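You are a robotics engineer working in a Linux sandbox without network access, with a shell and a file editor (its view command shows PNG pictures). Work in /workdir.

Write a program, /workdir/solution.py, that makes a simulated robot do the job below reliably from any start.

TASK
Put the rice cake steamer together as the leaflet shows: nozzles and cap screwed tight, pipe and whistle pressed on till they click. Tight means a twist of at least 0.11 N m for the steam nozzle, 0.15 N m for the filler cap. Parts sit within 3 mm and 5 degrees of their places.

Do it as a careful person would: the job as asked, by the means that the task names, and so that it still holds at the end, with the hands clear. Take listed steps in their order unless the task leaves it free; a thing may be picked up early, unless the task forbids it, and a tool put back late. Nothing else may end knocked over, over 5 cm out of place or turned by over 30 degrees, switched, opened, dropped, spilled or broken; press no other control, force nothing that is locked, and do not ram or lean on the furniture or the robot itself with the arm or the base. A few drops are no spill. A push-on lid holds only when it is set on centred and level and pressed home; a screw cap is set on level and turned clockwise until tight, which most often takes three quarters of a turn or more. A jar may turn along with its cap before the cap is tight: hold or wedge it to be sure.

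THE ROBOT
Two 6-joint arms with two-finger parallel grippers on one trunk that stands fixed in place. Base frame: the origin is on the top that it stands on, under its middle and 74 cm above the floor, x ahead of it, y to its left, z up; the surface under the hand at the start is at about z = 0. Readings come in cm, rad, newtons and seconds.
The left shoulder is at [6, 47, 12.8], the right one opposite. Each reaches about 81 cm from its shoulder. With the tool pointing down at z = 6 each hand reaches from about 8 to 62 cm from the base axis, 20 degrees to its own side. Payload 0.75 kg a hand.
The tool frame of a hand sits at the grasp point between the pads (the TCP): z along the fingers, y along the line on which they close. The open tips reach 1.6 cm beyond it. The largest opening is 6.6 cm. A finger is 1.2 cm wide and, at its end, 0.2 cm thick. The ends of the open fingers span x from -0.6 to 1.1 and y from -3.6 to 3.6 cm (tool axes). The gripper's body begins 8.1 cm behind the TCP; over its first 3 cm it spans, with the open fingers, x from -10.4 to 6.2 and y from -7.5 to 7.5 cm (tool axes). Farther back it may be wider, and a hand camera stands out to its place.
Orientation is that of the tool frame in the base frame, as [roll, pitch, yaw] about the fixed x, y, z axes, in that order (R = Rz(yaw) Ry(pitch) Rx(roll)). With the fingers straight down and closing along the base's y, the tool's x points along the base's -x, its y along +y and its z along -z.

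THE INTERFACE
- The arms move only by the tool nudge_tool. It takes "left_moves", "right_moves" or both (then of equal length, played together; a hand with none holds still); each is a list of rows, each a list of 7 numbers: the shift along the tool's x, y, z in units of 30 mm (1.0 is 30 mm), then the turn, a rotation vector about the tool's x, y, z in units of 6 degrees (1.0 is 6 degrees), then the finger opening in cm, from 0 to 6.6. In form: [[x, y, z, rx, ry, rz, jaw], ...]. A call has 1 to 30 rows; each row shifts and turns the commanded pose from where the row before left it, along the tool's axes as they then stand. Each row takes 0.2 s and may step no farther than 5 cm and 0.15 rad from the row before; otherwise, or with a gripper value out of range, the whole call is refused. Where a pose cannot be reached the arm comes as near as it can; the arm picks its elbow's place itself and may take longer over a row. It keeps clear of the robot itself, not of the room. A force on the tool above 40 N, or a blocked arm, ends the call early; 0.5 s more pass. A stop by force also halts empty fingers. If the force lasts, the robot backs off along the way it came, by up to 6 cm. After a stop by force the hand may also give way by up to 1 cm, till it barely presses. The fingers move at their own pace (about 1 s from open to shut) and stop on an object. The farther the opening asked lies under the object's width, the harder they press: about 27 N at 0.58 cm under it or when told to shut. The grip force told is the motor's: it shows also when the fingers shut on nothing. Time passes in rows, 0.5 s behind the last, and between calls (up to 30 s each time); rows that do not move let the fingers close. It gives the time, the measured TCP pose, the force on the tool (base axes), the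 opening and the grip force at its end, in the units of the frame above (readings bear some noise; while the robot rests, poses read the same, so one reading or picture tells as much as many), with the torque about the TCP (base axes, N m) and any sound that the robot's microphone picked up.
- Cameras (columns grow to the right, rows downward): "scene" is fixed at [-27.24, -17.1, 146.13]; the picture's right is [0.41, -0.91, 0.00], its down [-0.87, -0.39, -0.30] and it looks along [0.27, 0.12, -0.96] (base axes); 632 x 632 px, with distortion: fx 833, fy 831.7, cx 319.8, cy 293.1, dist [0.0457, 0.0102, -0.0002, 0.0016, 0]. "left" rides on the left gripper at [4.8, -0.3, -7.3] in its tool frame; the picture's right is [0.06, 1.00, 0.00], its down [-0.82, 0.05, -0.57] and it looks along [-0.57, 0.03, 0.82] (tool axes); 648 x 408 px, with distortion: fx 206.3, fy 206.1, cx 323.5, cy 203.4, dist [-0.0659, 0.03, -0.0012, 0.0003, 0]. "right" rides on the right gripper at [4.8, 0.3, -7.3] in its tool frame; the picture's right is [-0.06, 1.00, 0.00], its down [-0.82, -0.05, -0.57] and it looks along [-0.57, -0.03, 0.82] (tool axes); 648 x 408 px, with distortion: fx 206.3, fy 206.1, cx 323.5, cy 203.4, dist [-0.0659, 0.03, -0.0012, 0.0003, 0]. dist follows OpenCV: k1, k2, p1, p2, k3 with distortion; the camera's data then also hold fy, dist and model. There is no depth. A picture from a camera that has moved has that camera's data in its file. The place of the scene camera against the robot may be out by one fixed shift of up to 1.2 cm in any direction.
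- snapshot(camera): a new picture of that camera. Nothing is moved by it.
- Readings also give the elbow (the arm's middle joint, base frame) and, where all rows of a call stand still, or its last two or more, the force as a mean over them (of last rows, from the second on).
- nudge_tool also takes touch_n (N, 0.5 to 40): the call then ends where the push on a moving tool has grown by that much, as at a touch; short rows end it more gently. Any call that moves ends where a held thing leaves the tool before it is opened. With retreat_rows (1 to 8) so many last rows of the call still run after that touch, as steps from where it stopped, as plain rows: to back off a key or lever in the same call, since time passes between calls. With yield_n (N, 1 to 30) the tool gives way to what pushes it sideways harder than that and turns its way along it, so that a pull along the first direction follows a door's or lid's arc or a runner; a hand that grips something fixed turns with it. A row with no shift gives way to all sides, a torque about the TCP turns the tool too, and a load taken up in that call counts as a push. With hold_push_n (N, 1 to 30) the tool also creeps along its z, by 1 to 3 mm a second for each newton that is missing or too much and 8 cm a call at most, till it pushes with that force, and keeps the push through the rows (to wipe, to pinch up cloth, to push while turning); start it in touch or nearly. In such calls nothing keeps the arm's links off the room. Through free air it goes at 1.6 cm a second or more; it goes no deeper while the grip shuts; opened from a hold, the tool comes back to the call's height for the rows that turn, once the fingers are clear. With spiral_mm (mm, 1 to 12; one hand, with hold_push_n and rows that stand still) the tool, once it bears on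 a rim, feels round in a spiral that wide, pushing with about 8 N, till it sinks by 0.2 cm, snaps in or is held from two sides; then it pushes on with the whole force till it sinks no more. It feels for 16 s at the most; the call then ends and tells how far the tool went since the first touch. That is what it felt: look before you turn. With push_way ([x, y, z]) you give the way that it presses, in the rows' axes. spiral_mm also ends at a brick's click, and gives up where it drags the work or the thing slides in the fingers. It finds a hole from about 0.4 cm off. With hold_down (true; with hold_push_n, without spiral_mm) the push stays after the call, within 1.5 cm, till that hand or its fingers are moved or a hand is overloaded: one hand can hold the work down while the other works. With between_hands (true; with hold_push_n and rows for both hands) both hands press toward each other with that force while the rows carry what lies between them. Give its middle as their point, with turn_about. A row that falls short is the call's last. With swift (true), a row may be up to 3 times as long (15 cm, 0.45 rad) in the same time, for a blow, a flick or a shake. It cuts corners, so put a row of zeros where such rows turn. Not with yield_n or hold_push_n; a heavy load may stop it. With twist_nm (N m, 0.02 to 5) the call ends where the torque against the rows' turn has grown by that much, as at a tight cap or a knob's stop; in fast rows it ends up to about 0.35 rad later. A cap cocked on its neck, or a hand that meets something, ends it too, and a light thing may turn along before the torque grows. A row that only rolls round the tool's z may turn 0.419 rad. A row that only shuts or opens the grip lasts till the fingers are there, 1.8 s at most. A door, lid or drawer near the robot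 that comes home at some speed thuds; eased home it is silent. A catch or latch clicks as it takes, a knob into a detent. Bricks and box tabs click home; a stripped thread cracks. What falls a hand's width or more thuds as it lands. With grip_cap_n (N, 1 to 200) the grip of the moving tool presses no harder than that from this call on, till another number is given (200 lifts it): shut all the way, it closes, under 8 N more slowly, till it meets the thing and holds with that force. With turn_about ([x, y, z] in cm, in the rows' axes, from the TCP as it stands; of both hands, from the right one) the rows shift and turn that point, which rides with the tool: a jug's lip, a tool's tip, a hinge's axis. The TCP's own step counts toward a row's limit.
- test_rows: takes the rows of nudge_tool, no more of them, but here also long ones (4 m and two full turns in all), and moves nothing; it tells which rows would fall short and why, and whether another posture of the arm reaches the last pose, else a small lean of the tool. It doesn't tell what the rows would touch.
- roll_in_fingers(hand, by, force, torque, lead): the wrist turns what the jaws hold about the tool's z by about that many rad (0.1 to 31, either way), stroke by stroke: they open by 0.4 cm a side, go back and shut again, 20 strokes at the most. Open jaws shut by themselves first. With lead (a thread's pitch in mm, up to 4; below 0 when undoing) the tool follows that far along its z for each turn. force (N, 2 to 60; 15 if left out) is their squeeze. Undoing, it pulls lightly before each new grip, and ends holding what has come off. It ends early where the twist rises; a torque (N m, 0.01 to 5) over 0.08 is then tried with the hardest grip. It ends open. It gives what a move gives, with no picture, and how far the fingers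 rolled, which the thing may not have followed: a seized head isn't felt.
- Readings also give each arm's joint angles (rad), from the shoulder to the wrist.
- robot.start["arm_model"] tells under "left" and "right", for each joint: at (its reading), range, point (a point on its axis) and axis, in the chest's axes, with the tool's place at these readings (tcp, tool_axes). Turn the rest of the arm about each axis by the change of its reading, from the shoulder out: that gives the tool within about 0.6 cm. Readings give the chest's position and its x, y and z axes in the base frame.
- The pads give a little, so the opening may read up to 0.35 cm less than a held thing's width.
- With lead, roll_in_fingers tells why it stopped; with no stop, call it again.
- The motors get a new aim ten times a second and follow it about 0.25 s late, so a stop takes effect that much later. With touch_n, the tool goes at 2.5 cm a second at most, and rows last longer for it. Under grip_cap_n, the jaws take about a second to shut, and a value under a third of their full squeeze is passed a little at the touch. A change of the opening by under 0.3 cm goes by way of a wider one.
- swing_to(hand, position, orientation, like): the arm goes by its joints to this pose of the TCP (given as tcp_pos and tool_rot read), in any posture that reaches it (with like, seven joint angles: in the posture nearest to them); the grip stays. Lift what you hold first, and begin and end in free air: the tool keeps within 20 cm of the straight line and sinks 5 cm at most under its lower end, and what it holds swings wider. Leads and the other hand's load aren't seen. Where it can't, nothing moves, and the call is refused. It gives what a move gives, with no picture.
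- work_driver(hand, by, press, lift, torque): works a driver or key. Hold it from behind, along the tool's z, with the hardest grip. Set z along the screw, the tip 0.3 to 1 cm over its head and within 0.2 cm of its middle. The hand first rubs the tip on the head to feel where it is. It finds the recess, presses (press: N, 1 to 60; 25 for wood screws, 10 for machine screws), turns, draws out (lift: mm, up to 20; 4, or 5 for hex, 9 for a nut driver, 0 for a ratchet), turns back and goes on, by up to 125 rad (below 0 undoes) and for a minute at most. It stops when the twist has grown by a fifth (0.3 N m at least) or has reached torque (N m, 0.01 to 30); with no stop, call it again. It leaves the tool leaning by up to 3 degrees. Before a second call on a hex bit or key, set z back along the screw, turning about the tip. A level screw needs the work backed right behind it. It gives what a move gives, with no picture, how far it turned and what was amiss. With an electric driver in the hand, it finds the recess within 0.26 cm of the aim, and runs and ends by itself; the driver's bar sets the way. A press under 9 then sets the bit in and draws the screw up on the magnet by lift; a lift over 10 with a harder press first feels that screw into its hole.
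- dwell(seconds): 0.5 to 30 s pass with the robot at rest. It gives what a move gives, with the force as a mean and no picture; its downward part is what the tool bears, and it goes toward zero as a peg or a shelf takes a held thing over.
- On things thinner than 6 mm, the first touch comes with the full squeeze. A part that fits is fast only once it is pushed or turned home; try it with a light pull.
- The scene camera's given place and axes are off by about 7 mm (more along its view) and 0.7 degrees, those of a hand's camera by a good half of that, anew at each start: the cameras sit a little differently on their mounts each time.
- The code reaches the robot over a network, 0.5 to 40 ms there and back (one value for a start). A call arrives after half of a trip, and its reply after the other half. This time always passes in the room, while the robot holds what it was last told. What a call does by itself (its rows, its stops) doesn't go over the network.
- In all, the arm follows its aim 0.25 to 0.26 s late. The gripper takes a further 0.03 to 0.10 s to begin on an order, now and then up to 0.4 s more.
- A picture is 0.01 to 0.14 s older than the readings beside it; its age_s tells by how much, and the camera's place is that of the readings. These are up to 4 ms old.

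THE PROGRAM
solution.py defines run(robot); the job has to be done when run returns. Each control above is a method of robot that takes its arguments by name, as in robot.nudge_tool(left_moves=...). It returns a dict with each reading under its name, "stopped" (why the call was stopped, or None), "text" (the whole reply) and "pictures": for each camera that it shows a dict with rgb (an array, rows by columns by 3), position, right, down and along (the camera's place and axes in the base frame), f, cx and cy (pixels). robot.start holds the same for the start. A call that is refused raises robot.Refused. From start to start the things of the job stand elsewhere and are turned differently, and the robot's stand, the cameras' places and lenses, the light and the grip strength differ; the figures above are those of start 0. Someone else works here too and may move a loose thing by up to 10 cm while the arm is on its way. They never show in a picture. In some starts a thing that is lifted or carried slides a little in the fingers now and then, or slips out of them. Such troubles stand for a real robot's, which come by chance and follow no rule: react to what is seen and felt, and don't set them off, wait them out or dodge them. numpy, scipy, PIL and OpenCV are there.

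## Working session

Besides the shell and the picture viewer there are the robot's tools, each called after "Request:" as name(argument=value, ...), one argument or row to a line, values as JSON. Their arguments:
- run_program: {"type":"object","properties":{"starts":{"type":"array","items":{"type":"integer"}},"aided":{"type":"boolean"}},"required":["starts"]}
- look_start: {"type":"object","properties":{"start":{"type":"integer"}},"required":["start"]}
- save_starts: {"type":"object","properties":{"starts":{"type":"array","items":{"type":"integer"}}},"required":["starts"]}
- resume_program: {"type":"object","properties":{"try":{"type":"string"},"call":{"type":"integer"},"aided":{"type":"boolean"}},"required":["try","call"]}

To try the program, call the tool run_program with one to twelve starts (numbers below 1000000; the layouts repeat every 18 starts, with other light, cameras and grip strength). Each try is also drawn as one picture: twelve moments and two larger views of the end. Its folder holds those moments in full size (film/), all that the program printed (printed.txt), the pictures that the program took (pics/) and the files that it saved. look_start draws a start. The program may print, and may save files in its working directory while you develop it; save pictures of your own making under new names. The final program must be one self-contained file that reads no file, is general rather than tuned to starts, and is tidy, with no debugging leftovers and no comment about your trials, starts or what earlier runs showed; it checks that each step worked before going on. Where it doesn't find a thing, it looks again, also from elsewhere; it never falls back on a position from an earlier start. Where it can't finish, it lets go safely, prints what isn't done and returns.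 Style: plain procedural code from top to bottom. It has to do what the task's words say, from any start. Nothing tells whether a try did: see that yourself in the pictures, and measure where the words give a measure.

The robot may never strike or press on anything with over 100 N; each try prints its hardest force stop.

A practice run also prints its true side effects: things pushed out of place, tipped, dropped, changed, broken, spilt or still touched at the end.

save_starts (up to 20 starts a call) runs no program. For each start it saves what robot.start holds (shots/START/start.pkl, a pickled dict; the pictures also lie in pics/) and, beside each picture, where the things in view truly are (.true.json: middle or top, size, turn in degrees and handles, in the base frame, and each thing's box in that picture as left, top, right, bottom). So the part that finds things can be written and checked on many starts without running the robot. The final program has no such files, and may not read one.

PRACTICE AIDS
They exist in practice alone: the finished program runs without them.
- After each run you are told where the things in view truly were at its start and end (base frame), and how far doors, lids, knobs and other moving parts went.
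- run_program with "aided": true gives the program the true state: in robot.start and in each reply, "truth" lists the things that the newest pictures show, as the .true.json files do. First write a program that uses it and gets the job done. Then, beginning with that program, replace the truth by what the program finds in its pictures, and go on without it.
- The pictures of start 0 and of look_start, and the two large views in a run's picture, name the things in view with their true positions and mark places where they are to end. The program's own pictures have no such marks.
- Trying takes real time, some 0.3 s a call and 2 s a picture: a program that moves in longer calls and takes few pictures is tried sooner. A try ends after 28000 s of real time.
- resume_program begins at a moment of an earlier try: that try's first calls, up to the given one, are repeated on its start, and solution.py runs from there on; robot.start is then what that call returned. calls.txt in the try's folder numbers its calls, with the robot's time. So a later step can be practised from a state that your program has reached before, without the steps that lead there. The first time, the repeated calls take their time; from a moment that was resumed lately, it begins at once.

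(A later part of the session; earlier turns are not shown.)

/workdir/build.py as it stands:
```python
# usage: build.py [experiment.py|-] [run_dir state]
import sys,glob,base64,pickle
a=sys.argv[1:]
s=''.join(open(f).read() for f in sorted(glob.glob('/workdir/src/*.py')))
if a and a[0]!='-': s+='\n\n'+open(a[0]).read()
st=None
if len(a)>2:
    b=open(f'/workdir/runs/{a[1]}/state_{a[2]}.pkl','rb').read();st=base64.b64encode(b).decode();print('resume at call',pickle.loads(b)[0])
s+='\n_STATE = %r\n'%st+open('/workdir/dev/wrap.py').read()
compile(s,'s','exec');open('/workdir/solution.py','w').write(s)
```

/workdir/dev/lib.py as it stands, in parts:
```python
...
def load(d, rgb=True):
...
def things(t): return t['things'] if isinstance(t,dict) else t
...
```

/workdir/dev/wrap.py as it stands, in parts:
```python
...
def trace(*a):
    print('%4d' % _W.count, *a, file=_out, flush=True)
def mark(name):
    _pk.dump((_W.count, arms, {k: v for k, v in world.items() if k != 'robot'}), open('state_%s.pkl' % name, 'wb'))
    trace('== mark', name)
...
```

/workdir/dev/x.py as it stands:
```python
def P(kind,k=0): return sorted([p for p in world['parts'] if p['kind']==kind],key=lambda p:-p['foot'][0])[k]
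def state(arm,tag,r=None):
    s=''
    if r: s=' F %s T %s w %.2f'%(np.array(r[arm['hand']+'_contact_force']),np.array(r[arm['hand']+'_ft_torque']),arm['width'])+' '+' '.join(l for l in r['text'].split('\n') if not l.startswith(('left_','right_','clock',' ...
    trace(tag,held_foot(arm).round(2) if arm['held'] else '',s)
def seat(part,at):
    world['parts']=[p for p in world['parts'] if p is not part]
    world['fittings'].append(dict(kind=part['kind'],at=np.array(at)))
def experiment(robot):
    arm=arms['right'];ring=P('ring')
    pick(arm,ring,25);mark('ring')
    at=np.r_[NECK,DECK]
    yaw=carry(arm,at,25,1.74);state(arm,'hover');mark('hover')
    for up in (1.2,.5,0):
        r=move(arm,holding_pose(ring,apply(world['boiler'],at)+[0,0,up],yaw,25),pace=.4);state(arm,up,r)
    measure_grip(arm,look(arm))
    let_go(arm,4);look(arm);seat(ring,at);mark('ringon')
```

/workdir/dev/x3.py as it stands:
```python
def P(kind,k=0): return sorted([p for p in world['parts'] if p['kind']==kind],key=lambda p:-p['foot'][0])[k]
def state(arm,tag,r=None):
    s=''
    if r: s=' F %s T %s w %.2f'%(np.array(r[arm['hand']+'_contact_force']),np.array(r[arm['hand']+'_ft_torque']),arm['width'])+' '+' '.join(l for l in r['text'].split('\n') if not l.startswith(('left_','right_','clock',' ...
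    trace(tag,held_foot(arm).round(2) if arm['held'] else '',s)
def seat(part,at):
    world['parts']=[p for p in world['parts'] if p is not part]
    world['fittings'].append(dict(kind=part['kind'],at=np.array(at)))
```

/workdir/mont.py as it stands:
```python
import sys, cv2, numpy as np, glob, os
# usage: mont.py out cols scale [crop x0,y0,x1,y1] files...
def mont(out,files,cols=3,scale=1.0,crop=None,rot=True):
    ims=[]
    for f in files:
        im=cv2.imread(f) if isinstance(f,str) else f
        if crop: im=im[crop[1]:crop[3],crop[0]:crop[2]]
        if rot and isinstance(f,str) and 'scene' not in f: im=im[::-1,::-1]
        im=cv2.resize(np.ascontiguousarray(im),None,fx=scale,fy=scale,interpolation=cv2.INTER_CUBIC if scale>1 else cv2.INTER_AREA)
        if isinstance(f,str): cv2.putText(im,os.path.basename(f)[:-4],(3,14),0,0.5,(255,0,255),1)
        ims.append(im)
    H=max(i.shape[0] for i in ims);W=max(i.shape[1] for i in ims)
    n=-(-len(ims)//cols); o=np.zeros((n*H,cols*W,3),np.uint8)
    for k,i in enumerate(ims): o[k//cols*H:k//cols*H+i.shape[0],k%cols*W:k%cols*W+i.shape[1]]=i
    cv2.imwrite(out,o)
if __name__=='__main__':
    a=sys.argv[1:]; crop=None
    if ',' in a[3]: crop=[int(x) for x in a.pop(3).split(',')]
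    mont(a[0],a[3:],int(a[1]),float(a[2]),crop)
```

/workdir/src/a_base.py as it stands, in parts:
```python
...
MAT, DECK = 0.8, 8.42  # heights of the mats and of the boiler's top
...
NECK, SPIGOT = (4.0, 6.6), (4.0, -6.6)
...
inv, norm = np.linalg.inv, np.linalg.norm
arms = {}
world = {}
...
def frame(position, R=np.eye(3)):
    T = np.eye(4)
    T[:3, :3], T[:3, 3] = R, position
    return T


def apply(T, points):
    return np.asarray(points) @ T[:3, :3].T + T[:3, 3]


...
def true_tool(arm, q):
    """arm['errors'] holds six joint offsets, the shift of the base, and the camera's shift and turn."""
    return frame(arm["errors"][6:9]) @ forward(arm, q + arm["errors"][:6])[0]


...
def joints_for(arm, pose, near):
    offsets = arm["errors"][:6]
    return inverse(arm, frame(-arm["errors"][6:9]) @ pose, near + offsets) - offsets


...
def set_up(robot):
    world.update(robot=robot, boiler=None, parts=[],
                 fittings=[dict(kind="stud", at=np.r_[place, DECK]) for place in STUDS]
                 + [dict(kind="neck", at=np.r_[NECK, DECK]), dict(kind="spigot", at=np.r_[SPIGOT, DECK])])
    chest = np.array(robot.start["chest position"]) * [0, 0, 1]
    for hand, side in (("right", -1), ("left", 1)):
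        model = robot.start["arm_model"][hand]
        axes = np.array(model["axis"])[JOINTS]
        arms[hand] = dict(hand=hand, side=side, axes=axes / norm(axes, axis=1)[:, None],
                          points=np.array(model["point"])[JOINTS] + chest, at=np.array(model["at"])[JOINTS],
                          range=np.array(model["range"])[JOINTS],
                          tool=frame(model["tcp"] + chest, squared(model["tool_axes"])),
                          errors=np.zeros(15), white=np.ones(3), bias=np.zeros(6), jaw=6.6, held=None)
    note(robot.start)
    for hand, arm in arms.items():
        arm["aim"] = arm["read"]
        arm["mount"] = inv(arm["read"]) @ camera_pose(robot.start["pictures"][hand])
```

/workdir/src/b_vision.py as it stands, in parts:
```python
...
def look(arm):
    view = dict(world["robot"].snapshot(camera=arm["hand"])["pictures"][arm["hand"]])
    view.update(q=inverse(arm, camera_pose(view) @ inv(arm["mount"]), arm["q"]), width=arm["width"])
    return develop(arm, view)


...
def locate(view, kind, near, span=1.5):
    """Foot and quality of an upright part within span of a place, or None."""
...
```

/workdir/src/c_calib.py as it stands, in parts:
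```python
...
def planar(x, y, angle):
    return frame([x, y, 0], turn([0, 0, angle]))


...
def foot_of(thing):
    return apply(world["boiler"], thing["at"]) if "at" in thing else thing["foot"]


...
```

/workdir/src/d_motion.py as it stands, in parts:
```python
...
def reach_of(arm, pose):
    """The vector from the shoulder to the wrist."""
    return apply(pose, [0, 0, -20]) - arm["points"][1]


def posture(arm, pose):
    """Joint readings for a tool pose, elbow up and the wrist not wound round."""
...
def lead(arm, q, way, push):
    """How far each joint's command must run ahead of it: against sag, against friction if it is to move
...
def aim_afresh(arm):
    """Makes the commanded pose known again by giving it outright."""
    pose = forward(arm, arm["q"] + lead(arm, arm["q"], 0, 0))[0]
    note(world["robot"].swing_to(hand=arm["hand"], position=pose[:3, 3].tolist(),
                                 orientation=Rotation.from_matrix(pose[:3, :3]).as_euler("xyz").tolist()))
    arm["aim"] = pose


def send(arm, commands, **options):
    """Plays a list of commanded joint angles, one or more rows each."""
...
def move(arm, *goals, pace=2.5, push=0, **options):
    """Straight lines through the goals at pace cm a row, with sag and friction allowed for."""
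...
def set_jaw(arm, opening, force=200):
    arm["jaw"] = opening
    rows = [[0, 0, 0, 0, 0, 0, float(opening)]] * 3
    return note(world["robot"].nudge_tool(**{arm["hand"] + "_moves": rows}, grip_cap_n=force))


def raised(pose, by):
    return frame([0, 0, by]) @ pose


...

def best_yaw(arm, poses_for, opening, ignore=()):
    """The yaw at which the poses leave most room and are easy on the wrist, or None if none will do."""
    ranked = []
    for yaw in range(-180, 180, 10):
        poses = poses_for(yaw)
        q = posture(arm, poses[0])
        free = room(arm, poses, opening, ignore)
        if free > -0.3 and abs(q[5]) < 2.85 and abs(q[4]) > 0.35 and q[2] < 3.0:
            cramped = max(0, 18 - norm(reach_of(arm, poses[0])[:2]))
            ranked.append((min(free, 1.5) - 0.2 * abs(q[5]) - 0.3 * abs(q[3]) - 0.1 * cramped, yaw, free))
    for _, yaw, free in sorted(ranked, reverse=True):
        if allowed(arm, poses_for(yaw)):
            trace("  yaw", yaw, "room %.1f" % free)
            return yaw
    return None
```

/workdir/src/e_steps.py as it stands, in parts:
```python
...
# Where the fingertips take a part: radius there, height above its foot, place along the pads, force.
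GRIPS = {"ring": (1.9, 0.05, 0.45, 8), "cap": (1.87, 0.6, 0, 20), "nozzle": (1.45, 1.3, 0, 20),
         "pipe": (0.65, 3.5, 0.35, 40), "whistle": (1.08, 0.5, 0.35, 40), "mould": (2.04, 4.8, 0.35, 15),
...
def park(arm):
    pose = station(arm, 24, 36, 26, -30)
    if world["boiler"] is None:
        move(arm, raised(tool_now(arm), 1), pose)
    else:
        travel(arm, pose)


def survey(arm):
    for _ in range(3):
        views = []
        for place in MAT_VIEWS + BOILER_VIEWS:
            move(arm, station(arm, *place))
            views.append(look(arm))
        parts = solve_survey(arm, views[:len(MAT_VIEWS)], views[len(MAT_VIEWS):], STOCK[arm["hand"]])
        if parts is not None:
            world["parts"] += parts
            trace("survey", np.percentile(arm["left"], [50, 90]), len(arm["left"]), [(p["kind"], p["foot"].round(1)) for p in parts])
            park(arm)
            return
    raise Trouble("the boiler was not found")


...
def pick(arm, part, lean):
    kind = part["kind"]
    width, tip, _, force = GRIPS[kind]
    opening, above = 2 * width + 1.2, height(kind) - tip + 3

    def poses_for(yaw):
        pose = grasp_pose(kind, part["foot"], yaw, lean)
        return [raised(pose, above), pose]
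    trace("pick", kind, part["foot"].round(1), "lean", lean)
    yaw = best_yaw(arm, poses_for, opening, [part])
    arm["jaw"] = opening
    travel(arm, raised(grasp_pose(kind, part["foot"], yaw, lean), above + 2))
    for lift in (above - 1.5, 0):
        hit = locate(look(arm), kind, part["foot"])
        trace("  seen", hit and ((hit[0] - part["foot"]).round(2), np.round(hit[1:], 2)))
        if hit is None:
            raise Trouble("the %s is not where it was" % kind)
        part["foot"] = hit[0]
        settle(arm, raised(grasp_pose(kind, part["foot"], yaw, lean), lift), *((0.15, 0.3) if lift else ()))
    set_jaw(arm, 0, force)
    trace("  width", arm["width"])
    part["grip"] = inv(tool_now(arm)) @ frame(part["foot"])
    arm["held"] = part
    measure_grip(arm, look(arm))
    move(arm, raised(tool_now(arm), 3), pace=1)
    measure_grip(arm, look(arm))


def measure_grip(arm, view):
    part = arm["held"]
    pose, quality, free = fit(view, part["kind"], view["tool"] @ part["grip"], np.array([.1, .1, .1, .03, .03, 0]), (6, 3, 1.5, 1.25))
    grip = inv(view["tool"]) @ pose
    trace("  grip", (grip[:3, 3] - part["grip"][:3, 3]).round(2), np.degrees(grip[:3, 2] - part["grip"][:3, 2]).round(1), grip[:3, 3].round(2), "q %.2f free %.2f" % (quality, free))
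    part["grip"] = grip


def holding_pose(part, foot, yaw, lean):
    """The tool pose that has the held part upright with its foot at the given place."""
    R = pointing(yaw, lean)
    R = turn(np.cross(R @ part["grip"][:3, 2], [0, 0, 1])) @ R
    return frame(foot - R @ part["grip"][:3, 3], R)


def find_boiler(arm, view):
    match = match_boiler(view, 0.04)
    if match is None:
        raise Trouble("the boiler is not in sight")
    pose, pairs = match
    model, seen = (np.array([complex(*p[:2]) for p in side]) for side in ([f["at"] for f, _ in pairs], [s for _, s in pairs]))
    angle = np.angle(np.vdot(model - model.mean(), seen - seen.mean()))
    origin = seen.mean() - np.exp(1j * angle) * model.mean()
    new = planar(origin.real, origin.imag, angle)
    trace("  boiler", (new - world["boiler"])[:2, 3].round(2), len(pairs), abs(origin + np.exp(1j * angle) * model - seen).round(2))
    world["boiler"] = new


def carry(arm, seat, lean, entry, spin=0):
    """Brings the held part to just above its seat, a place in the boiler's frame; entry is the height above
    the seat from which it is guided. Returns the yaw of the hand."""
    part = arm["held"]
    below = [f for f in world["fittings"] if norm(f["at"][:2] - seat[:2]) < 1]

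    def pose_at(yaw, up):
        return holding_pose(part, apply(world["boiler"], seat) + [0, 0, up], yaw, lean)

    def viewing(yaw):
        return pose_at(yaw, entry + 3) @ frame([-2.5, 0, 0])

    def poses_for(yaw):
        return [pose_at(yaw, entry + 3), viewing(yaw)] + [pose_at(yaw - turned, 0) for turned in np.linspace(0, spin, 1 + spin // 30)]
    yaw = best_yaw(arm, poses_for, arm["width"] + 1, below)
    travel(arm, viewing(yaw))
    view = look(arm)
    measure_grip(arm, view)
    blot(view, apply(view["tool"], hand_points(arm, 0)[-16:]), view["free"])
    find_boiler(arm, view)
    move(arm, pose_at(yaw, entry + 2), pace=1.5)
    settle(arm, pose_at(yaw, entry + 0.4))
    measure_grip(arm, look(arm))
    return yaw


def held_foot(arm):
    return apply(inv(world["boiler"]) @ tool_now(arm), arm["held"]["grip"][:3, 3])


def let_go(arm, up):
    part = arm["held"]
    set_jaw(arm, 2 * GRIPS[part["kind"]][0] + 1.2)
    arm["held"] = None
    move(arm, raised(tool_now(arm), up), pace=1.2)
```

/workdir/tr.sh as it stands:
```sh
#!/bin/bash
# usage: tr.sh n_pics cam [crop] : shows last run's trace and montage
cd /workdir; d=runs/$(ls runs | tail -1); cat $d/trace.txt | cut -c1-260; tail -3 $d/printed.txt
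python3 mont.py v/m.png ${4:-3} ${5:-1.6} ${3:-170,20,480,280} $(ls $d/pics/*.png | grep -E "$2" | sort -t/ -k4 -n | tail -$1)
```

View /workdir/v/m.png

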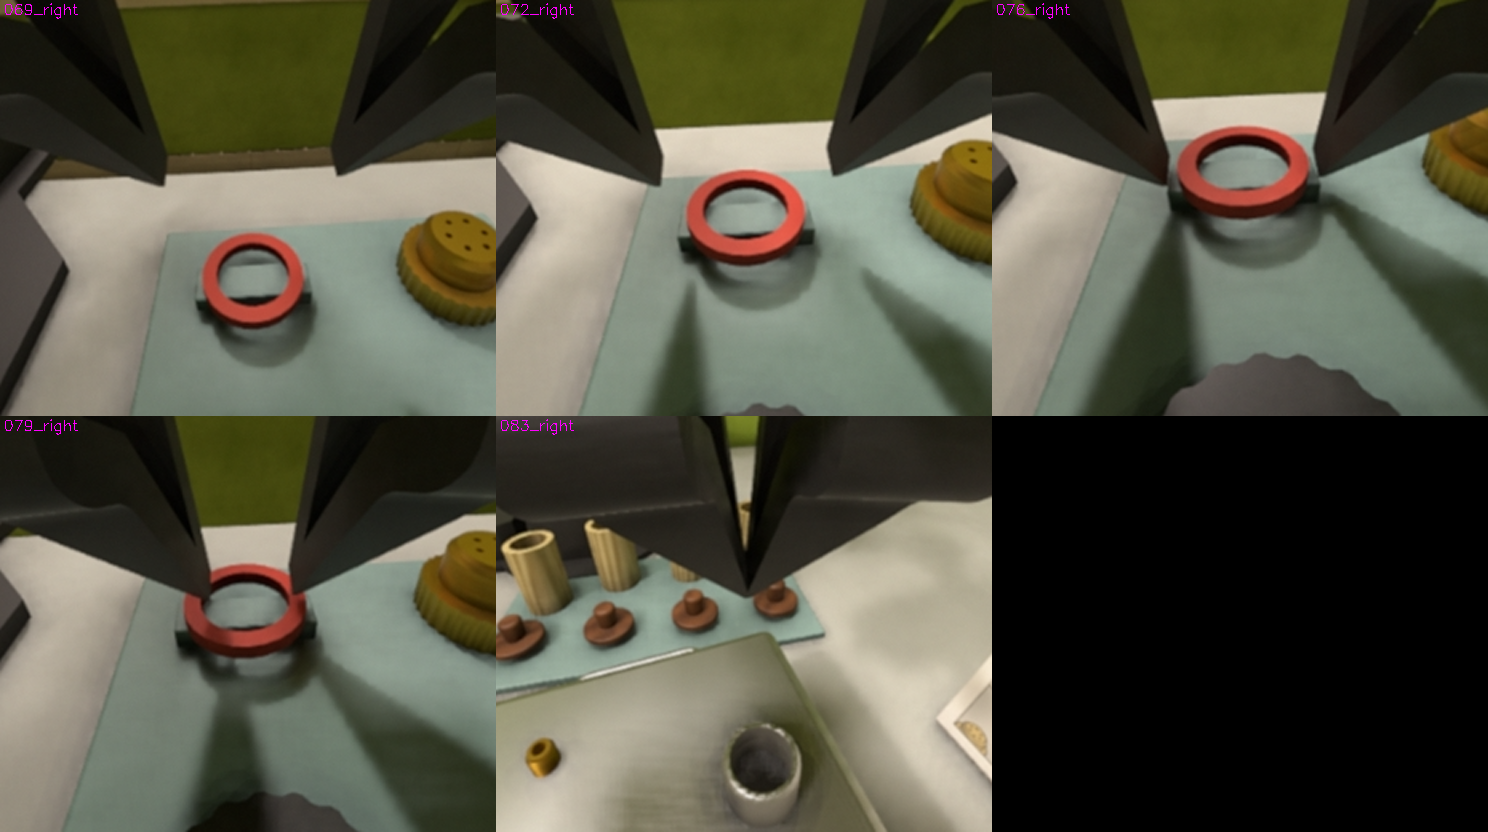

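```bash
cd /workdir; python3 - <<'E'
s=open('src/e_steps.py').read()
s=s.replace('''    yaw = best_yaw(arm, poses_for, opening, [part])
''','''    yaws = np.arange(-180, 180, 10)
    if kind == "ring":
        row = np.linalg.eigh(np.cov(np.array([p["foot"][:2] for p in world["parts"] if p["foot"][1] < 0]).T))[1][:, 1]
        yaws = yaws[abs(np.cos(np.radians(yaws)) * row[0] + np.sin(np.radians(yaws)) * row[1]) < 0.72]
    yaw = best_yaw(arm, poses_for, opening, [part], yaws)
''')
s=s.replace('"ring": (1.9, 0.05, 0.45, 8)','"ring": (1.9, -0.1, 0.45, 8)')
i=s.index('def find_boiler');j=s.index('def carry')
s=s[:i]+'''def track_boiler(view, seat):
    """Corrects the boiler's pose from the fittings that show about where they were, mainly from the one at
    the seat. Returns how many were seen, and whether that one was."""
    model, seen, weights = [], [], []
    for fitting in world["fittings"]:
        hit = not fitting.get("covered") and locate(view, fitting["kind"], foot_of(fitting))
        if hit and hit[1] > 0.45:
            model.append(complex(*foot_of(fitting)[:2]))
            seen.append(complex(*hit[0][:2]))
            weights.append(10 if norm(fitting["at"][:2] - seat[:2]) < 1 else 1)
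            trace("    ", fitting["kind"], (hit[0] - foot_of(fitting)).round(2), np.round(hit[1:], 2))
    if not model:
        return 0, False
    model, seen, weights = np.array(model), np.array(seen), np.array(weights)
    a, b = np.average(model, weights=weights), np.average(seen, weights=weights)
    angle = np.angle(np.vdot(model - a, weights * (seen - b)) + 10)
    origin = b - np.exp(1j * angle) * a
    world["boiler"] = planar(origin.real, origin.imag, angle) @ world["boiler"]
    return len(model), weights.max() > 1


'''+s[j:]
s=s.replace('    find_boiler(arm, view)\n','    track_boiler(view, seat)\n')
s=s.replace('best_yaw(arm, poses_for, arm["width"] + 1, below)','best_yaw(arm, poses_for, arm["width"] + 1, below, np.arange(-180, 180, 10))')
s=s.replace('''def survey(arm):
    for _ in range(3):''','''def survey(arm):
    known = world["boiler"]
    for _ in range(3):''')
s=s.replace('''            world["parts"] += parts
''','''            if known is not None and norm((known - world["boiler"])[:2, 3]) < 4:
                arm["base"], world["boiler"] = known @ inv(world["boiler"]), known
                for part in parts:
                    part["foot"] = apply(arm["base"], part["foot"])
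            world["parts"] += parts
''')
open('src/e_steps.py','w').write(s)
s=open('src/d_motion.py').read()
s=s.replace('def best_yaw(arm, poses_for, opening, ignore=()):','def best_yaw(arm, poses_for, opening, ignore, yaws):').replace('for yaw in range(-180, 180, 10):','for yaw in yaws:')
s=s.replace('return apply(pose, [0, 0, -20]) - arm["points"][1]','return apply(inv(arm["base"]) @ pose, [0, 0, -20]) - arm["points"][1]')
open('src/d_motion.py','w').write(s)
s=open('src/a_base.py').read()
s=s.replace('return frame(arm["errors"][6:9]) @ forward','return arm["base"] @ frame(arm["errors"][6:9]) @ forward').replace('frame(-arm["errors"][6:9]) @ pose','frame(-arm["errors"][6:9]) @ inv(arm["base"]) @ pose').replace('errors=np.zeros(15),','errors=np.zeros(15), base=np.eye(4),')
open('src/a_base.py','w').write(s)
E
cat >> dev/x3.py <<'E'
def prologue(robot):
    set_up(robot)
    for arm in arms.values():
        aim_afresh(arm); park(arm)
    for h in ('left','right'): survey(arms[h])
    mark('cal')
def install(part,at):
    for f in world['fittings']:
        if norm(f['at'][:2]-at[:2])<1 and part['kind']!='ring': f['covered']=True
    seat(part,at)
    if part['kind']=='ring': world['fittings'][-1]['covered']=True
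def set_down(arm,lean):
    part=arm['held'];at=np.array([3.5,0,DECK])
    yaw=carry(arm,at,lean,0.3);state(arm,'hover')
    r=move(arm,holding_pose(part,apply(world['boiler'],at)+[0,0,-.1],yaw,lean),pace=.4);state(arm,'down',r)
    part['foot']=apply(world['boiler'],at)
    let_go(arm,4)
E
cat dev/x3.py - > dev/x.py <<'E'
def experiment(robot):
    prologue(robot)
    arm=arms['right'];ring=P('ring')
    pick(arm,ring,25);mark('ring')
    at=np.r_[NECK,DECK]
    yaw=carry(arm,at,25,1.74);state(arm,'hover');mark('hover')
    for up in (1.2,.6,0.15):
        r=move(arm,holding_pose(ring,apply(world['boiler'],at)+[0,0,up],yaw,25),pace=.4);state(arm,up,r)
    measure_grip(arm,look(arm))
    let_go(arm,4);look(arm);install(ring,at);mark('ringon')
    cap=P('cap');pick(arm,cap,0);set_down(arm,0);park(arm);mark('handed')
    arm=arms['left'];pick(arm,cap,0)
    at=np.r_[NECK,DECK+.5]
    world['yaw']=carry(arm,at,0,1.24);state(arm,'hover');mark('caphover')
E
python3 build.py dev/x.py
```

```text
(no output)
```

Request:
run_program(
  starts=[3],
)

```text
start 3: the program ran to its end; ended at 178 s after 117 calls; force stops 0; side effects: putu cap is still touched; picture: runs/013_start3/film.png
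truly, at the start (base frame, cm): boiler middle [16.7, 2.5, 5.1], turned -84.0 degrees; bamboo mould middle [26.2, 34.8, 4.3], turned 89.0 degrees; mould lid middle [26.1, 26.8, 2.4], turned 89.0 degrees; bamboo mould middle [18.8, 34.9, 4.3], turned 89.0 degrees; mould lid middle [18.7, 26.9, 2.4], turned 89.0 degrees; bamboo mould middle [11.4, 35.0, 4.3], turned 89.0 degrees; mould lid middle [11.3, 27.0, 2.4], turned 89.0 degrees; bamboo mould middle [4.8, 33.0, 4.3], turned 73.0 degrees; mould lid middle [3.9, 27.2, 2.4], turned 89.0 degrees; sealing ring middle [3.7, -28.5, 1.9], turned 90.0 degrees; steam nozzle middle [25.9, -20.5, 2.1], turned 90.0 degrees; steam nozzle middle [18.5, -20.5, 2.1], turned 90.0 degrees; steam nozzle middle [11.1, -20.5, 2.1], turned 90.0 degrees; steam nozzle middle [3.7, -20.5, 2.1], turned 90.0 degrees; filler cap middle [11.1, -28.5, 1.8], turned 90.0 degrees; whistle pipe middle [25.9, -28.5, 4.1], turned 90.0 degrees
truly, at the end (base frame, cm): boiler middle [16.7, 2.5, 5.1], turned -84.0 degrees; bamboo mould middle [26.2, 34.8, 4.3], turned 89.0 degrees; bamboo mould middle [18.8, 34.9, 4.3], turned 89.0 degrees; mould lid middle [18.7, 26.9, 2.4], turned 89.0 degrees; bamboo mould middle [11.4, 35.0, 4.3], turned 89.0 degrees; mould lid middle [11.3, 27.0, 2.4], turned 89.0 degrees; bamboo mould middle [4.8, 33.0, 4.3], turned 73.0 degrees; mould lid middle [3.9, 27.2, 2.4], turned 89.0 degrees; sealing ring middle [19.9, 9.6, 8.7], turned -56.0 degrees; steam nozzle middle [25.9, -20.5, 2.1], turned 90.0 degrees; steam nozzle middle [18.5, -20.5, 2.1], turned 90.0 degrees; steam nozzle middle [11.1, -20.5, 2.1], turned 90.0 degrees; steam nozzle middle [3.7, -20.5, 2.1], turned 90.0 degrees; filler cap middle [20.0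, 9.6, 11.5], turned 90.0 degrees; whistle pipe middle [25.9, -28.5, 4.1], turned 90.0 degrees; whistle middle [18.5, -28.5, 2.2], turned 90.0 degrees
```

```bash
cd /workdir; ./tr.sh 20 'right|left' 170,20,480,280 5 1
```

```text
  26 survey [0.21 0.35] 56 [('lid', array([19.1, 27.2,  0.8])), ('lid', array([26.5, 27.2,  0.8])), ('mould', array([26.5, 35.2,  0.8])), ('lid', array([11.7, 27.3,  0.8])), ('mould', array([19.2, 35.2,  0.8])), ('mould', array([ 5.2, 33.1,  0.8])), ('lid', ar
  26 travel [24. 36. 26.] room 5.5 0 0
  49 survey [0.17 0.37] 61 [('whistle', array([ 19.7, -28.2,   0.8])), ('ring', array([  5. , -28.4,   1.6])), ('nozzle', array([ 12.2, -20.3,   0.8])), ('nozzle', array([ 27. , -20.1,   0.8])), ('nozzle', array([ 19.6, -20.2,   0.8])), ('nozzle', array([  4.9
  49 travel [ 24. -36.  26.] room 6.7 0 0
  50 == mark cal
  50 pick ring [  5.  -28.4   1.6] lean 25
  51   yaw -130 room 1.6
  51 travel [  5.1 -28.2   8.7] room 4.0 0 0
  54   seen (array([-0.  ,  0.06,  0.  ]), array([0.72, 1.  , 0.95]))
  55   settle [0.3 1.5 0.2] 0.2 [-0.09 -0.31  0.39  0.14 -0.15 -0.05]
  56   settle [-0.3  1.2 -0.4] 0.2 [-0.17 -0.11  0.11  0.03  0.24 -0.11]
  57   seen (array([-0.01, -0.01,  0.  ]), array([0.69, 1.  , 0.9 ]))
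  58   settle [0.3 0.3 1. ] 0.2 [ 0.24  0.1   0.11 -0.12 -0.26  0.19]
  59   width 3.69
  60   grip [ 0.01 -0.05  0.04] [-0.7 -1.1  0.3] [ 0.43 -0.05  1.61] q 0.78 free 0.75
  62   grip [-0.03 -0.    0.04] [ 0.1  0.1 -0. ] [ 0.4  -0.05  1.66] q 0.72 free 0.75
  62 == mark ring
  63   yaw 80 room 1.3
  63 travel [20.9 11.7 15.9] room 2.3 4 2
  65   grip [0.01 0.02 0.02] [ 0.1 -0.  -0. ] [ 0.41 -0.03  1.68] q 0.63 free 0.77
  65      stud [0.   0.02 0.  ] [0.8 1.  0.7]
  65      neck [-0.02 -0.02  0.  ] [0.48 1.   0.89]
  67   settle [ 0.5 -1.3  2.5] 0.1 [ 0.07  0.38 -0.16  0.05 -0.18  0.24]
  68   settle [-0.6  0.3  2.2] 0.4 [-0.01  0.25 -0.09 -0.19  0.15 -0.03]
  69   settle [-0.1 -0.9  0.1] 0.2 [ 0.    0.04  0.02 -0.06 -0.3   0.28]
  70   grip [ 0.   -0.01 -0.01] [ 0.1 -0.2 -0. ] [ 0.41 -0.04  1.68] q 0.64 free 0.76
  70 hover [ 3.99  6.5  10.57] 
  70 == mark hover
  71 1.2 [4.05 6.63 9.62]  F [ 0.4 -1.1 -1.7] T [ 0.24 -0.04 -0.03] w 3.66 
  72 0.6 [4.08 6.72 9.28]  F [1.4 7.1 2.5] T [-0.26  0.1   0.  ] w 3.63 
  73 0.15 [4.07 6.72 8.76]  F [2.  7.2 3.8] T [-0.24  0.09 -0.04] w 3.63 
  74   grip [ 0.12  0.01 -0.01] [ 2.1 -0.8 -0.9] [ 0.53 -0.03  1.66] q 0.28 free 0.78
  77 == mark ringon
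  77 pick cap [ 12.4 -28.3   0.8] lean 0
  78   yaw 80 room 2.4
  78 travel [ 12.4 -28.3   9.4] room 2.2 0 4
  80   seen (array([ 0.03, -0.01,  0.  ]), array([0.58, 1.  , 1.  ]))
  81   settle [0.9 0.6 0.7] 0.2 [ 0.17 -0.22  0.33  0.05 -0.31 -0.05]
  82   seen (array([-0.03,  0.01,  0.  ]), array([0.52, 1.  , 0.84]))
  83   settle [-0.2 -0.3  0. ] 0.1 [ 0.06  0.02 -0.01 -0.14 -0.1   0.01]
  84   width 3.58
  85   grip [-0.06 -0.11  0.06] [-0.2  0.3  0. ] [-0.1  -0.07  2.21] q 0.49 free 0.58
  87   grip [-0.02 -0.01  0.02] [-0.2  0.1  0. ] [-0.12 -0.08  2.23] q 0.50 free 0.58
  88   yaw 80 room 1.5
  88 travel [21.3  5.6 14. ] room 1.4 6 0
  90   grip [ 0.   -0.    0.01] [-0.2  0.2  0. ] [-0.11 -0.08  2.25] q 0.48 free 0.58
  90      stud [-0.  0.  0.] [0.82 1.   0.84]
  92   settle [-0.7  1.9  0.2] 0.3 [-0.04 -0.28  0.52 -0.22 -0.09  0.11]
  93   settle [ 0.2  0.9 -1.9] 0.1 [ 0.   -0.31  0.16 -0.02  0.09 -0.04]
  94   settle [ 0.4 -0.3 -4.2] 0.4 [ 0.   -0.34 -0.23  0.    0.22 -0.06]
  95   settle [ 0.4  0.5 -1.8] 0.1 [-0.   -0.22  0.02  0.09  0.14 -0.02]
  96   grip [-0. -0. -0.] [0.1 0.1 0. ] [-0.12 -0.09  2.24] q 0.49 free 0.58
  96 hover [3.55 0.04 8.94] 
  97 down [3.5  0.08 8.41]  F [-0.5 -2.4 -1.1] T [ 0.24 -0.06  0.  ] w 3.58 
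  99 travel [ 24. -36.  26.] room 2.4 0 0
 100 == mark handed
 100 pick cap [20.9  3.2  8.4] lean 0
 101   yaw -70 room 2.1
 101 travel [20.9  3.2 17. ] room 5.0 0 0
 103   seen (array([-0.09,  0.05,  0.  ]), array([0.52, 1.  , 1.  ]))
 104   settle [ 0.2  0.2 -0.8] 0.0 [ 0.02  0.01 -0.16  0.03  0.18  0.  ]
 105   seen (array([-0.02,  0.02,  0.  ]), array([0.5 , 1.  , 0.67]))
 106   settle [ 0.2 -0.6 -0.1] 0.0 [ 0.   -0.12  0.18 -0.02 -0.07 -0.22]
 107   width 3.62
 108   grip [-0.   -0.04  0.04] [-0.5  0.   0. ] [ 0.07 -0.03  2.2 ] q 0.48 free 0.61
 110   grip [-0.   -0.    0.02] [-0.2 -0.2  0. ] [ 0.06 -0.03  2.22] q 0.53 free 0.61
 111   yaw -70 room 2.0
 111 travel [21.6  7.5 15.4] room 2.3 0 2
 113   grip [-0.01 -0.01  0.01] [ 0.1  0.1 -0. ] [ 0.05 -0.04  2.23] q 0.58 free 0.61
 113      stud [ 0.05 -0.01  0.  ] [0.76 1.   0.42]
 113      neck [-0.05  0.15  0.  ] [0.54 1.   0.95]
 113      spigot [0.08 0.08 0.  ] [0.81 1.   0.94]
 115   settle [-0.4 -0.6 -0.6] 0.3 [-0.04 -0.26  0.25 -0.08 -0.24 -0.01]
 116   settle [ 0.3 -0.3 -1.4] 0.2 [-0.02 -0.26  0.07  0.09  0.    0.  ]
 117   grip [ 0.01  0.01 -0.01] [-0.1 -0.1  0. ] [ 0.07 -0.04  2.22] q 0.57 free 0.61
 117 hover [ 4.03  6.59 10.43] 
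 117 == mark caphover
```

View /workdir/v/m.png

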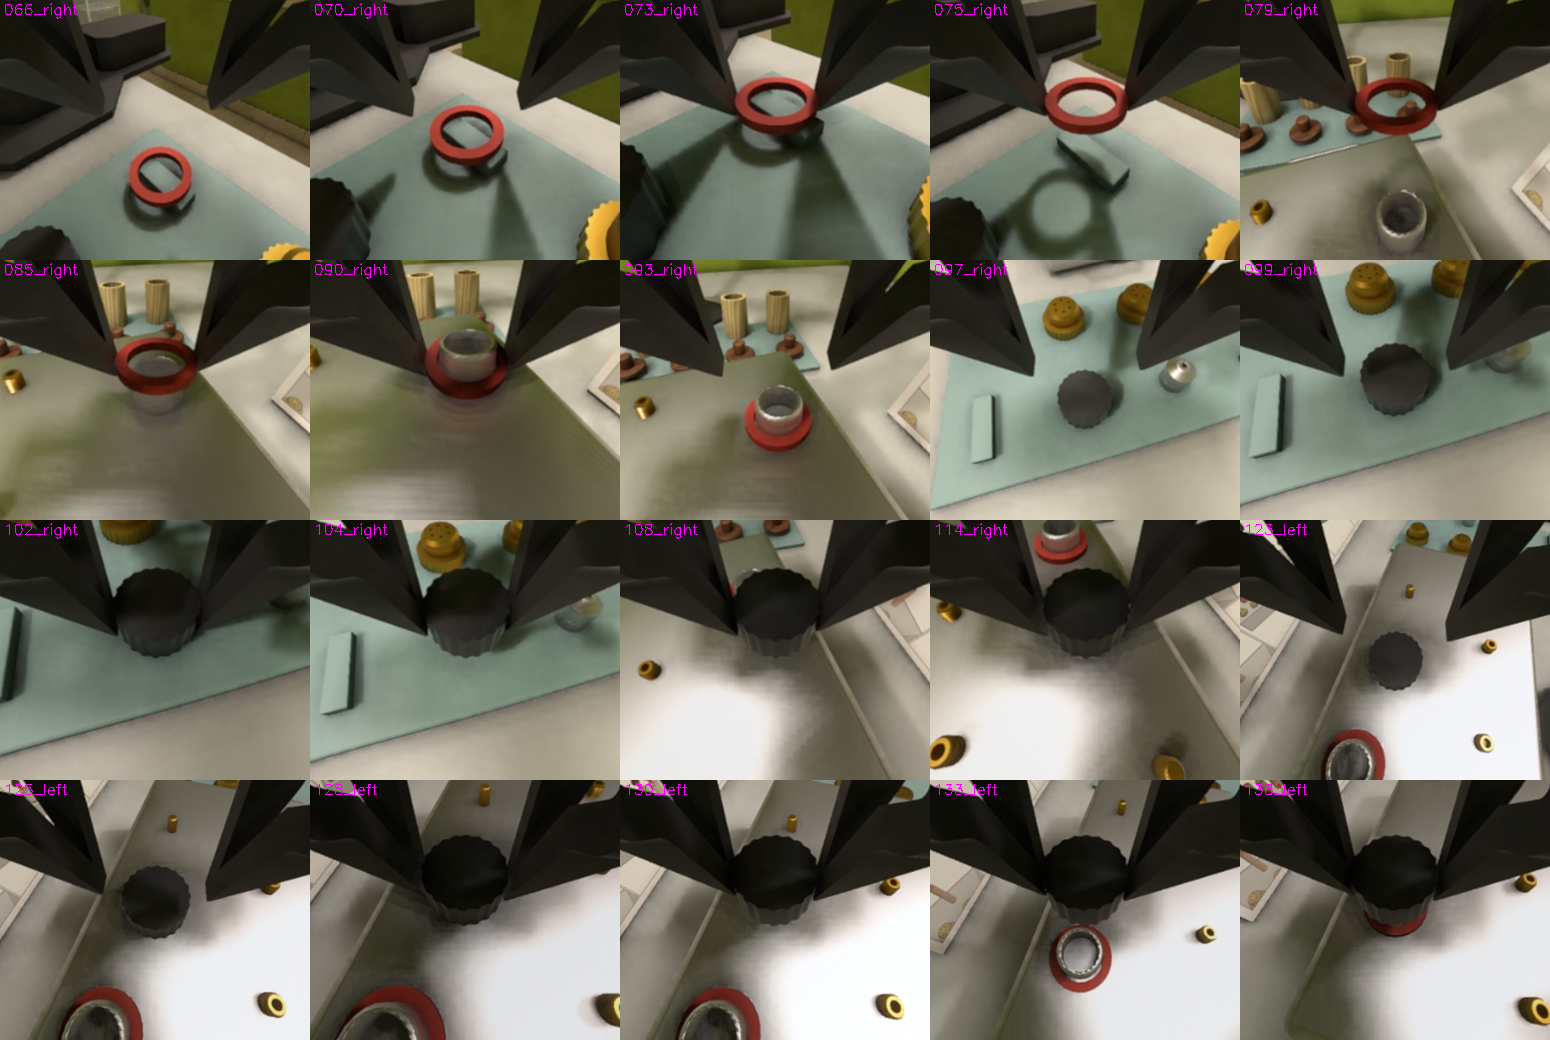

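```bash
cd /workdir; cat >> dev/x3.py <<'E'
def twist(arm,pose,angle,push,step=.14,**kw):
    q=posture(arm,pose);way=np.sign(posture(arm,raised(pose,-.5))-q)*[0,1,0,0,0,0]*(push>0)
    s=arm['axes'][5]@arm['tool'][:3,2];n=int(np.ceil(abs(angle)/step));q0=arm['q'][5]
    C=[]
    for k in list(range(1,n+1))+[n]:
        c=q+lead(arm,q,way,push);c[5]=q0+s*angle*k/n;C.append(c)
    r=send(arm,C,**kw)
    return r,np.degrees((C[-1][5]-arm['q'][5])*s),np.degrees((arm['q'][5]-q0)*s)
E
cat dev/x3.py - > dev/x.py <<'E'
def experiment(robot):
    arm=arms['left'];cap=arm['held'];at=np.r_[NECK,DECK+.5];yaw=world['yaw']
    goal=lambda z:holding_pose(cap,apply(world['boiler'],np.r_[at[:2],z]),yaw,0)
    for z,push in ((9.9,0),(9.5,0),(9.2,0),(9.0,3)):
        r=move(arm,goal(z),pace=.3,push=push);state(arm,z,r)
    measure_grip(arm,look(arm));mark('capdown')
    total=0
    for stroke in range(3):
        for k in range(7):
            r,lag,did=twist(arm,goal(held_foot(arm)[2]),.35,4);total+=did;state(arm,'turn %.0f lag %.1f'%(total,lag),r)
            if lag>1.6: break
        look(arm)
        if lag>1.6: break
        z=held_foot(arm)[2]
        twist(arm,goal(z),.001,0);set_jaw(arm,4.6);r,_,_=twist(arm,goal(z),-2.45,0);state(arm,'back',r);r=set_jaw(arm,0,20);state(arm,'shut',r)
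    twist(arm,goal(held_foot(arm)[2]),.001,0)
    let_go(arm,4);look(arm)
E
python3 build.py dev/x.py 013_start3 caphover
```

```text
resume at call 117
```

Request:
resume_program(
  try="013_start3",
  call=117,
  aided=true,
)

```text
start 3: the program ran to its end; ended at 240 s after 45 calls; force stops 0; side effects: none; picture: runs/014_start3/film.png
truly, at the start (base frame, cm): boiler middle [16.7, 2.5, 5.1], turned -84.0 degrees; bamboo mould middle [26.2, 34.8, 4.3], turned 89.0 degrees; mould lid middle [26.1, 26.8, 2.4], turned 89.0 degrees; bamboo mould middle [18.8, 34.9, 4.3], turned 89.0 degrees; mould lid middle [18.7, 26.9, 2.4], turned 89.0 degrees; bamboo mould middle [11.4, 35.0, 4.3], turned 89.0 degrees; mould lid middle [11.3, 27.0, 2.4], turned 89.0 degrees; bamboo mould middle [4.8, 33.0, 4.3], turned 73.0 degrees; mould lid middle [3.9, 27.2, 2.4], turned 89.0 degrees; sealing ring middle [3.7, -28.5, 1.9], turned 90.0 degrees; steam nozzle middle [25.9, -20.5, 2.1], turned 90.0 degrees; steam nozzle middle [18.5, -20.5, 2.1], turned 90.0 degrees; steam nozzle middle [11.1, -20.5, 2.1], turned 90.0 degrees; steam nozzle middle [3.7, -20.5, 2.1], turned 90.0 degrees; filler cap middle [11.1, -28.5, 1.8], turned 90.0 degrees; whistle pipe middle [25.9, -28.5, 4.1], turned 90.0 degrees
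truly, at the end (base frame, cm): boiler middle [16.7, 2.6, 5.1], turned -84.0 degrees; bamboo mould middle [26.2, 34.8, 4.3], turned 89.0 degrees; mould lid middle [26.1, 26.8, 2.4], turned 89.0 degrees; bamboo mould middle [18.8, 34.9, 4.3], turned 89.0 degrees; mould lid middle [18.7, 26.9, 2.4], turned 89.0 degrees; bamboo mould middle [11.4, 35.0, 4.3], turned 89.0 degrees; mould lid middle [11.3, 27.0, 2.4], turned 89.0 degrees; bamboo mould middle [4.8, 33.0, 4.3], turned 73.0 degrees; mould lid middle [3.9, 27.2, 2.4], turned 89.0 degrees; sealing ring middle [19.9, 9.6, 8.7], turned -56.0 degrees; steam nozzle middle [25.9, -20.5, 2.1], turned 90.0 degrees; steam nozzle middle [18.5, -20.5, 2.1], turned 90.0 degrees; steam nozzle middle [11.1, -20.5, 2.1], turned 90.0 degrees; steam nozzle middle [3.7, -20.5, 2.1], turned 90.0 degrees; filler cap middle [20.0, 9.5, 10.3], turned 37.0 degrees; whistle pipe middle [25.9, -28.5, 4.1], turned 90.0 degrees
```

```bash
cd /workdir; ./tr.sh 5 'right|left' 170,20,480,280 5 1
```

```text
 118 9.9 [4.02 6.59 9.87]  F [-1.3  2.  -3.5] T [-0.29 -0.07  0.02] w 3.65 
 119 9.5 [3.99 6.57 9.61]  F [-0.4  1.5 -2.7] T [-0.22 -0.15 -0.01] w 3.65 
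 120 9.2 [4.01 6.55 9.46]  F [-0.9  0.3  2.2] T [ 0.02 -0.1   0.  ] w 3.60 
 121 9.0 [4.01 6.53 9.44]  F [-0.7  1.5 14.3] T [ 0.12 -0.08 -0.04] w 3.60 
 122   grip [-0.  0.  0.] [-0.8  0.2  0. ] [ 0.06 -0.03  2.22] q 0.56 free 0.60
 122 == mark capdown
 123 turn 20 lag 0.5 [4.01 6.55 9.42]  F [ 2.1 -4.1 10.4] T [0.1  0.24 0.05] w 3.60 
 124 turn 39 lag 0.4 [4.02 6.57 9.35]  F [ 1.8 -4.2 14.3] T [0.35 0.27 0.04] w 3.62 
 125 turn 59 lag -0.0 [4.02 6.58 9.33]  F [-1.9  1.3  6.5] T [0.02 0.05 0.02] w 3.62 
 126 turn 79 lag 0.6 [4.03 6.58 9.31]  F [-1.8  2.6  7.3] T [-0.06  0.12  0.03] w 3.62 
 127 turn 98 lag 0.5 [4.06 6.58 9.3 ]  F [ 0.6 -1.1 11.9] T [ 0.3   0.15 -0.01] w 3.62 
 128 turn 118 lag 0.4 [4.07 6.56 9.29]  F [-1.1 -1.6 11.6] T [0.24 0.17 0.01] w 3.62 
 129 turn 138 lag 0.3 [4.08 6.56 9.27]  F [-2.2  1.9  7.2] T [-0.08  0.02 -0.01] w 3.59 
 133 back [4.   6.56 9.29]  F [-0.3  0.1 -1.8] T [-0.16 -0.07  0.01] w 4.59 
 134 shut [4.02 6.58 9.31]  F [ 2.2 -3.5  1.4] T [ 0.21  0.12 -0.01] w 3.67 
 135 turn 157 lag 0.4 [4.03 6.6  9.28]  F [0.2 2.2 4.8] T [-0.13  0.01  0.03] w 3.67 
 136 turn 177 lag 0.3 [4.04 6.61 9.26]  F [-0.5  1.   5. ] T [-0.02  0.11 -0.01] w 3.67 
 137 turn 197 lag 0.3 [4.04 6.61 9.22]  F [-1.9  3.9  6.9] T [-0.01  0.    0.05] w 3.67 
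 138 turn 216 lag 0.9 [4.06 6.62 9.2 ]  F [-0.2  1.8  8.3] T [-0.05  0.03  0.03] w 3.66 
 139 turn 236 lag 0.5 [4.08 6.61 9.18]  F [-0.2 -0.9 11.8] T [ 0.28  0.09 -0.02] w 3.64 
 140 turn 255 lag 0.7 [4.11 6.59 9.18]  F [ 1.6 -1.5 10.1] T [0.22 0.02 0.03] w 3.64 
 141 turn 274 lag 0.5 [4.14 6.57 9.14]  F [-0.1  0.1  8.9] T [ 0.08 -0.05  0.01] w 3.61 
 145 back [3.98 6.57 9.17]  F [-0.2 -1.2 -0.7] T [0.04 0.05 0.  ] w 4.63 
 146 shut [4.01 6.57 9.17]  F [ 2.4 -2.9  1.2] T [ 0.23  0.14 -0.02] w 3.73 
 147 turn 294 lag 0.5 [4.02 6.58 9.13]  F [-0.3  2.8  4.5] T [-0.19  0.04  0.05] w 3.73 
 148 turn 314 lag 0.4 [4.03 6.58 9.11]  F [0.  0.8 7.3] T [0.07 0.16 0.04] w 3.73 
 149 turn 333 lag 0.6 [4.04 6.59 9.09]  F [-0.8  2.6  8.3] T [0.05 0.1  0.04] w 3.70 
 150 turn 352 lag 1.0 [4.06 6.59 9.07]  F [-0.1  2.   6.2] T [0.   0.09 0.03] w 3.70 
 151 turn 372 lag 0.4 [4.07 6.59 9.04]  F [-1.6  2.8  8. ] T [-0.04 -0.08  0.03] w 3.70 
 152 turn 391 lag 0.6 [4.07 6.58 9.02]  F [-1.1  2.9  8. ] T [-0.09 -0.05  0.03] w 3.70 
 153 turn 411 lag 0.6 [4.08 6.57 8.99]  F [-1.1  1.8  9.6] T [ 0.07 -0.02  0.02] w 3.69 
 157 back [3.95 6.5  9.03]  F [ 1.  -4.2  0.5] T [ 0.23  0.07 -0.04] w 4.62 
 158 shut [4.02 6.54 9.02]  F [ 1.8 -2.8  1.3] T [0.2  0.13 0.  ] w 3.68 
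```

```bash
cd /workdir; python3 - <<'E'
from dev.lib import *
log,sh=load('014_start3',False)
for e in log:
    if e['call']=='snapshot': print(e['n'],[(t['centre'],t['yaw'],t['tilt'],t['foot_top_z'],{k:v for k,v in t.items() if k not in('centre','yaw','tilt','foot_top_z','name','size','box')}) for t in things(e['r']['truth']) if 'cap' in t['name']])
print(log[-1]['r']['truth'].keys() if isinstance(log[-1]['r']['truth'],dict) else '')
E
sed -i 's/for stroke in range(3):/for stroke in range(8):/; s/for k in range(7):/for k in range(4):/; s/,.35,4)/,.6,3)/; s/-2.45,0);state(arm,.back.,r);r=set_jaw(arm,0,20);state(arm,.shut.,r)/-2.4,0);r=set_jaw(arm,0,15)/' dev/x.py; sed -i 's/        look(arm)$/        measure_grip(arm,look(arm))/' dev/x.py; python3 build.py dev/x.py 013_start3 caphover
```

```text
122 [([20.0, 9.5, 10.5], 91.0, 0, [9.5, 11.5], {})]
130 [([20.0, 9.5, 10.4], -47.0, 0, [9.4, 11.4], {})]
142 [([20.0, 9.5, 10.3], 174.0, 0, [9.3, 11.3], {})]
154 [([20.0, 9.5, 10.3], 37.0, 0, [9.3, 11.3], {})]
162 [([20.0, 9.5, 10.3], 37.0, 0, [9.3, 11.3], {})]

resume at call 117
```

Request:
resume_program(
  try="013_start3",
  call=117,
  aided=true,
)

```text
start 3: the program ran to its end; ended at 309 s after 81 calls; force stops 0; side effects: none; picture: runs/015_start3/film.png
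truly, at the start (base frame, cm): boiler middle [16.7, 2.5, 5.1], turned -84.0 degrees; bamboo mould middle [26.2, 34.8, 4.3], turned 89.0 degrees; mould lid middle [26.1, 26.8, 2.4], turned 89.0 degrees; bamboo mould middle [18.8, 34.9, 4.3], turned 89.0 degrees; mould lid middle [18.7, 26.9, 2.4], turned 89.0 degrees; bamboo mould middle [11.4, 35.0, 4.3], turned 89.0 degrees; mould lid middle [11.3, 27.0, 2.4], turned 89.0 degrees; bamboo mould middle [4.8, 33.0, 4.3], turned 73.0 degrees; mould lid middle [3.9, 27.2, 2.4], turned 89.0 degrees; sealing ring middle [3.7, -28.5, 1.9], turned 90.0 degrees; steam nozzle middle [25.9, -20.5, 2.1], turned 90.0 degrees; steam nozzle middle [18.5, -20.5, 2.1], turned 90.0 degrees; steam nozzle middle [11.1, -20.5, 2.1], turned 90.0 degrees; steam nozzle middle [3.7, -20.5, 2.1], turned 90.0 degrees; filler cap middle [11.1, -28.5, 1.8], turned 90.0 degrees; whistle pipe middle [25.9, -28.5, 4.1], turned 90.0 degrees
truly, at the end (base frame, cm): boiler middle [16.7, 2.6, 5.1], turned -84.0 degrees; bamboo mould middle [26.2, 34.8, 4.3], turned 89.0 degrees; bamboo mould middle [18.8, 34.9, 4.3], turned 89.0 degrees; mould lid middle [18.7, 26.9, 2.4], turned 89.0 degrees; bamboo mould middle [11.4, 35.0, 4.3], turned 89.0 degrees; mould lid middle [11.3, 27.0, 2.4], turned 89.0 degrees; bamboo mould middle [4.8, 33.0, 4.3], turned 73.0 degrees; mould lid middle [3.9, 27.2, 2.4], turned 89.0 degrees; sealing ring middle [19.9, 9.7, 8.7], turned -56.0 degrees; steam nozzle middle [25.9, -20.5, 2.1], turned 90.0 degrees; steam nozzle middle [18.5, -20.5, 2.1], turned 90.0 degrees; steam nozzle middle [11.1, -20.5, 2.1], turned 90.0 degrees; steam nozzle middle [3.7, -20.5, 2.1], turned 90.0 degrees; filler cap middle [19.9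, 9.6, 9.9], turned 85.0 degrees; whistle pipe middle [25.9, -28.5, 4.1], turned 90.0 degrees; whistle middle [18.5, -28.5, 2.2], turned 90.0 degrees
```

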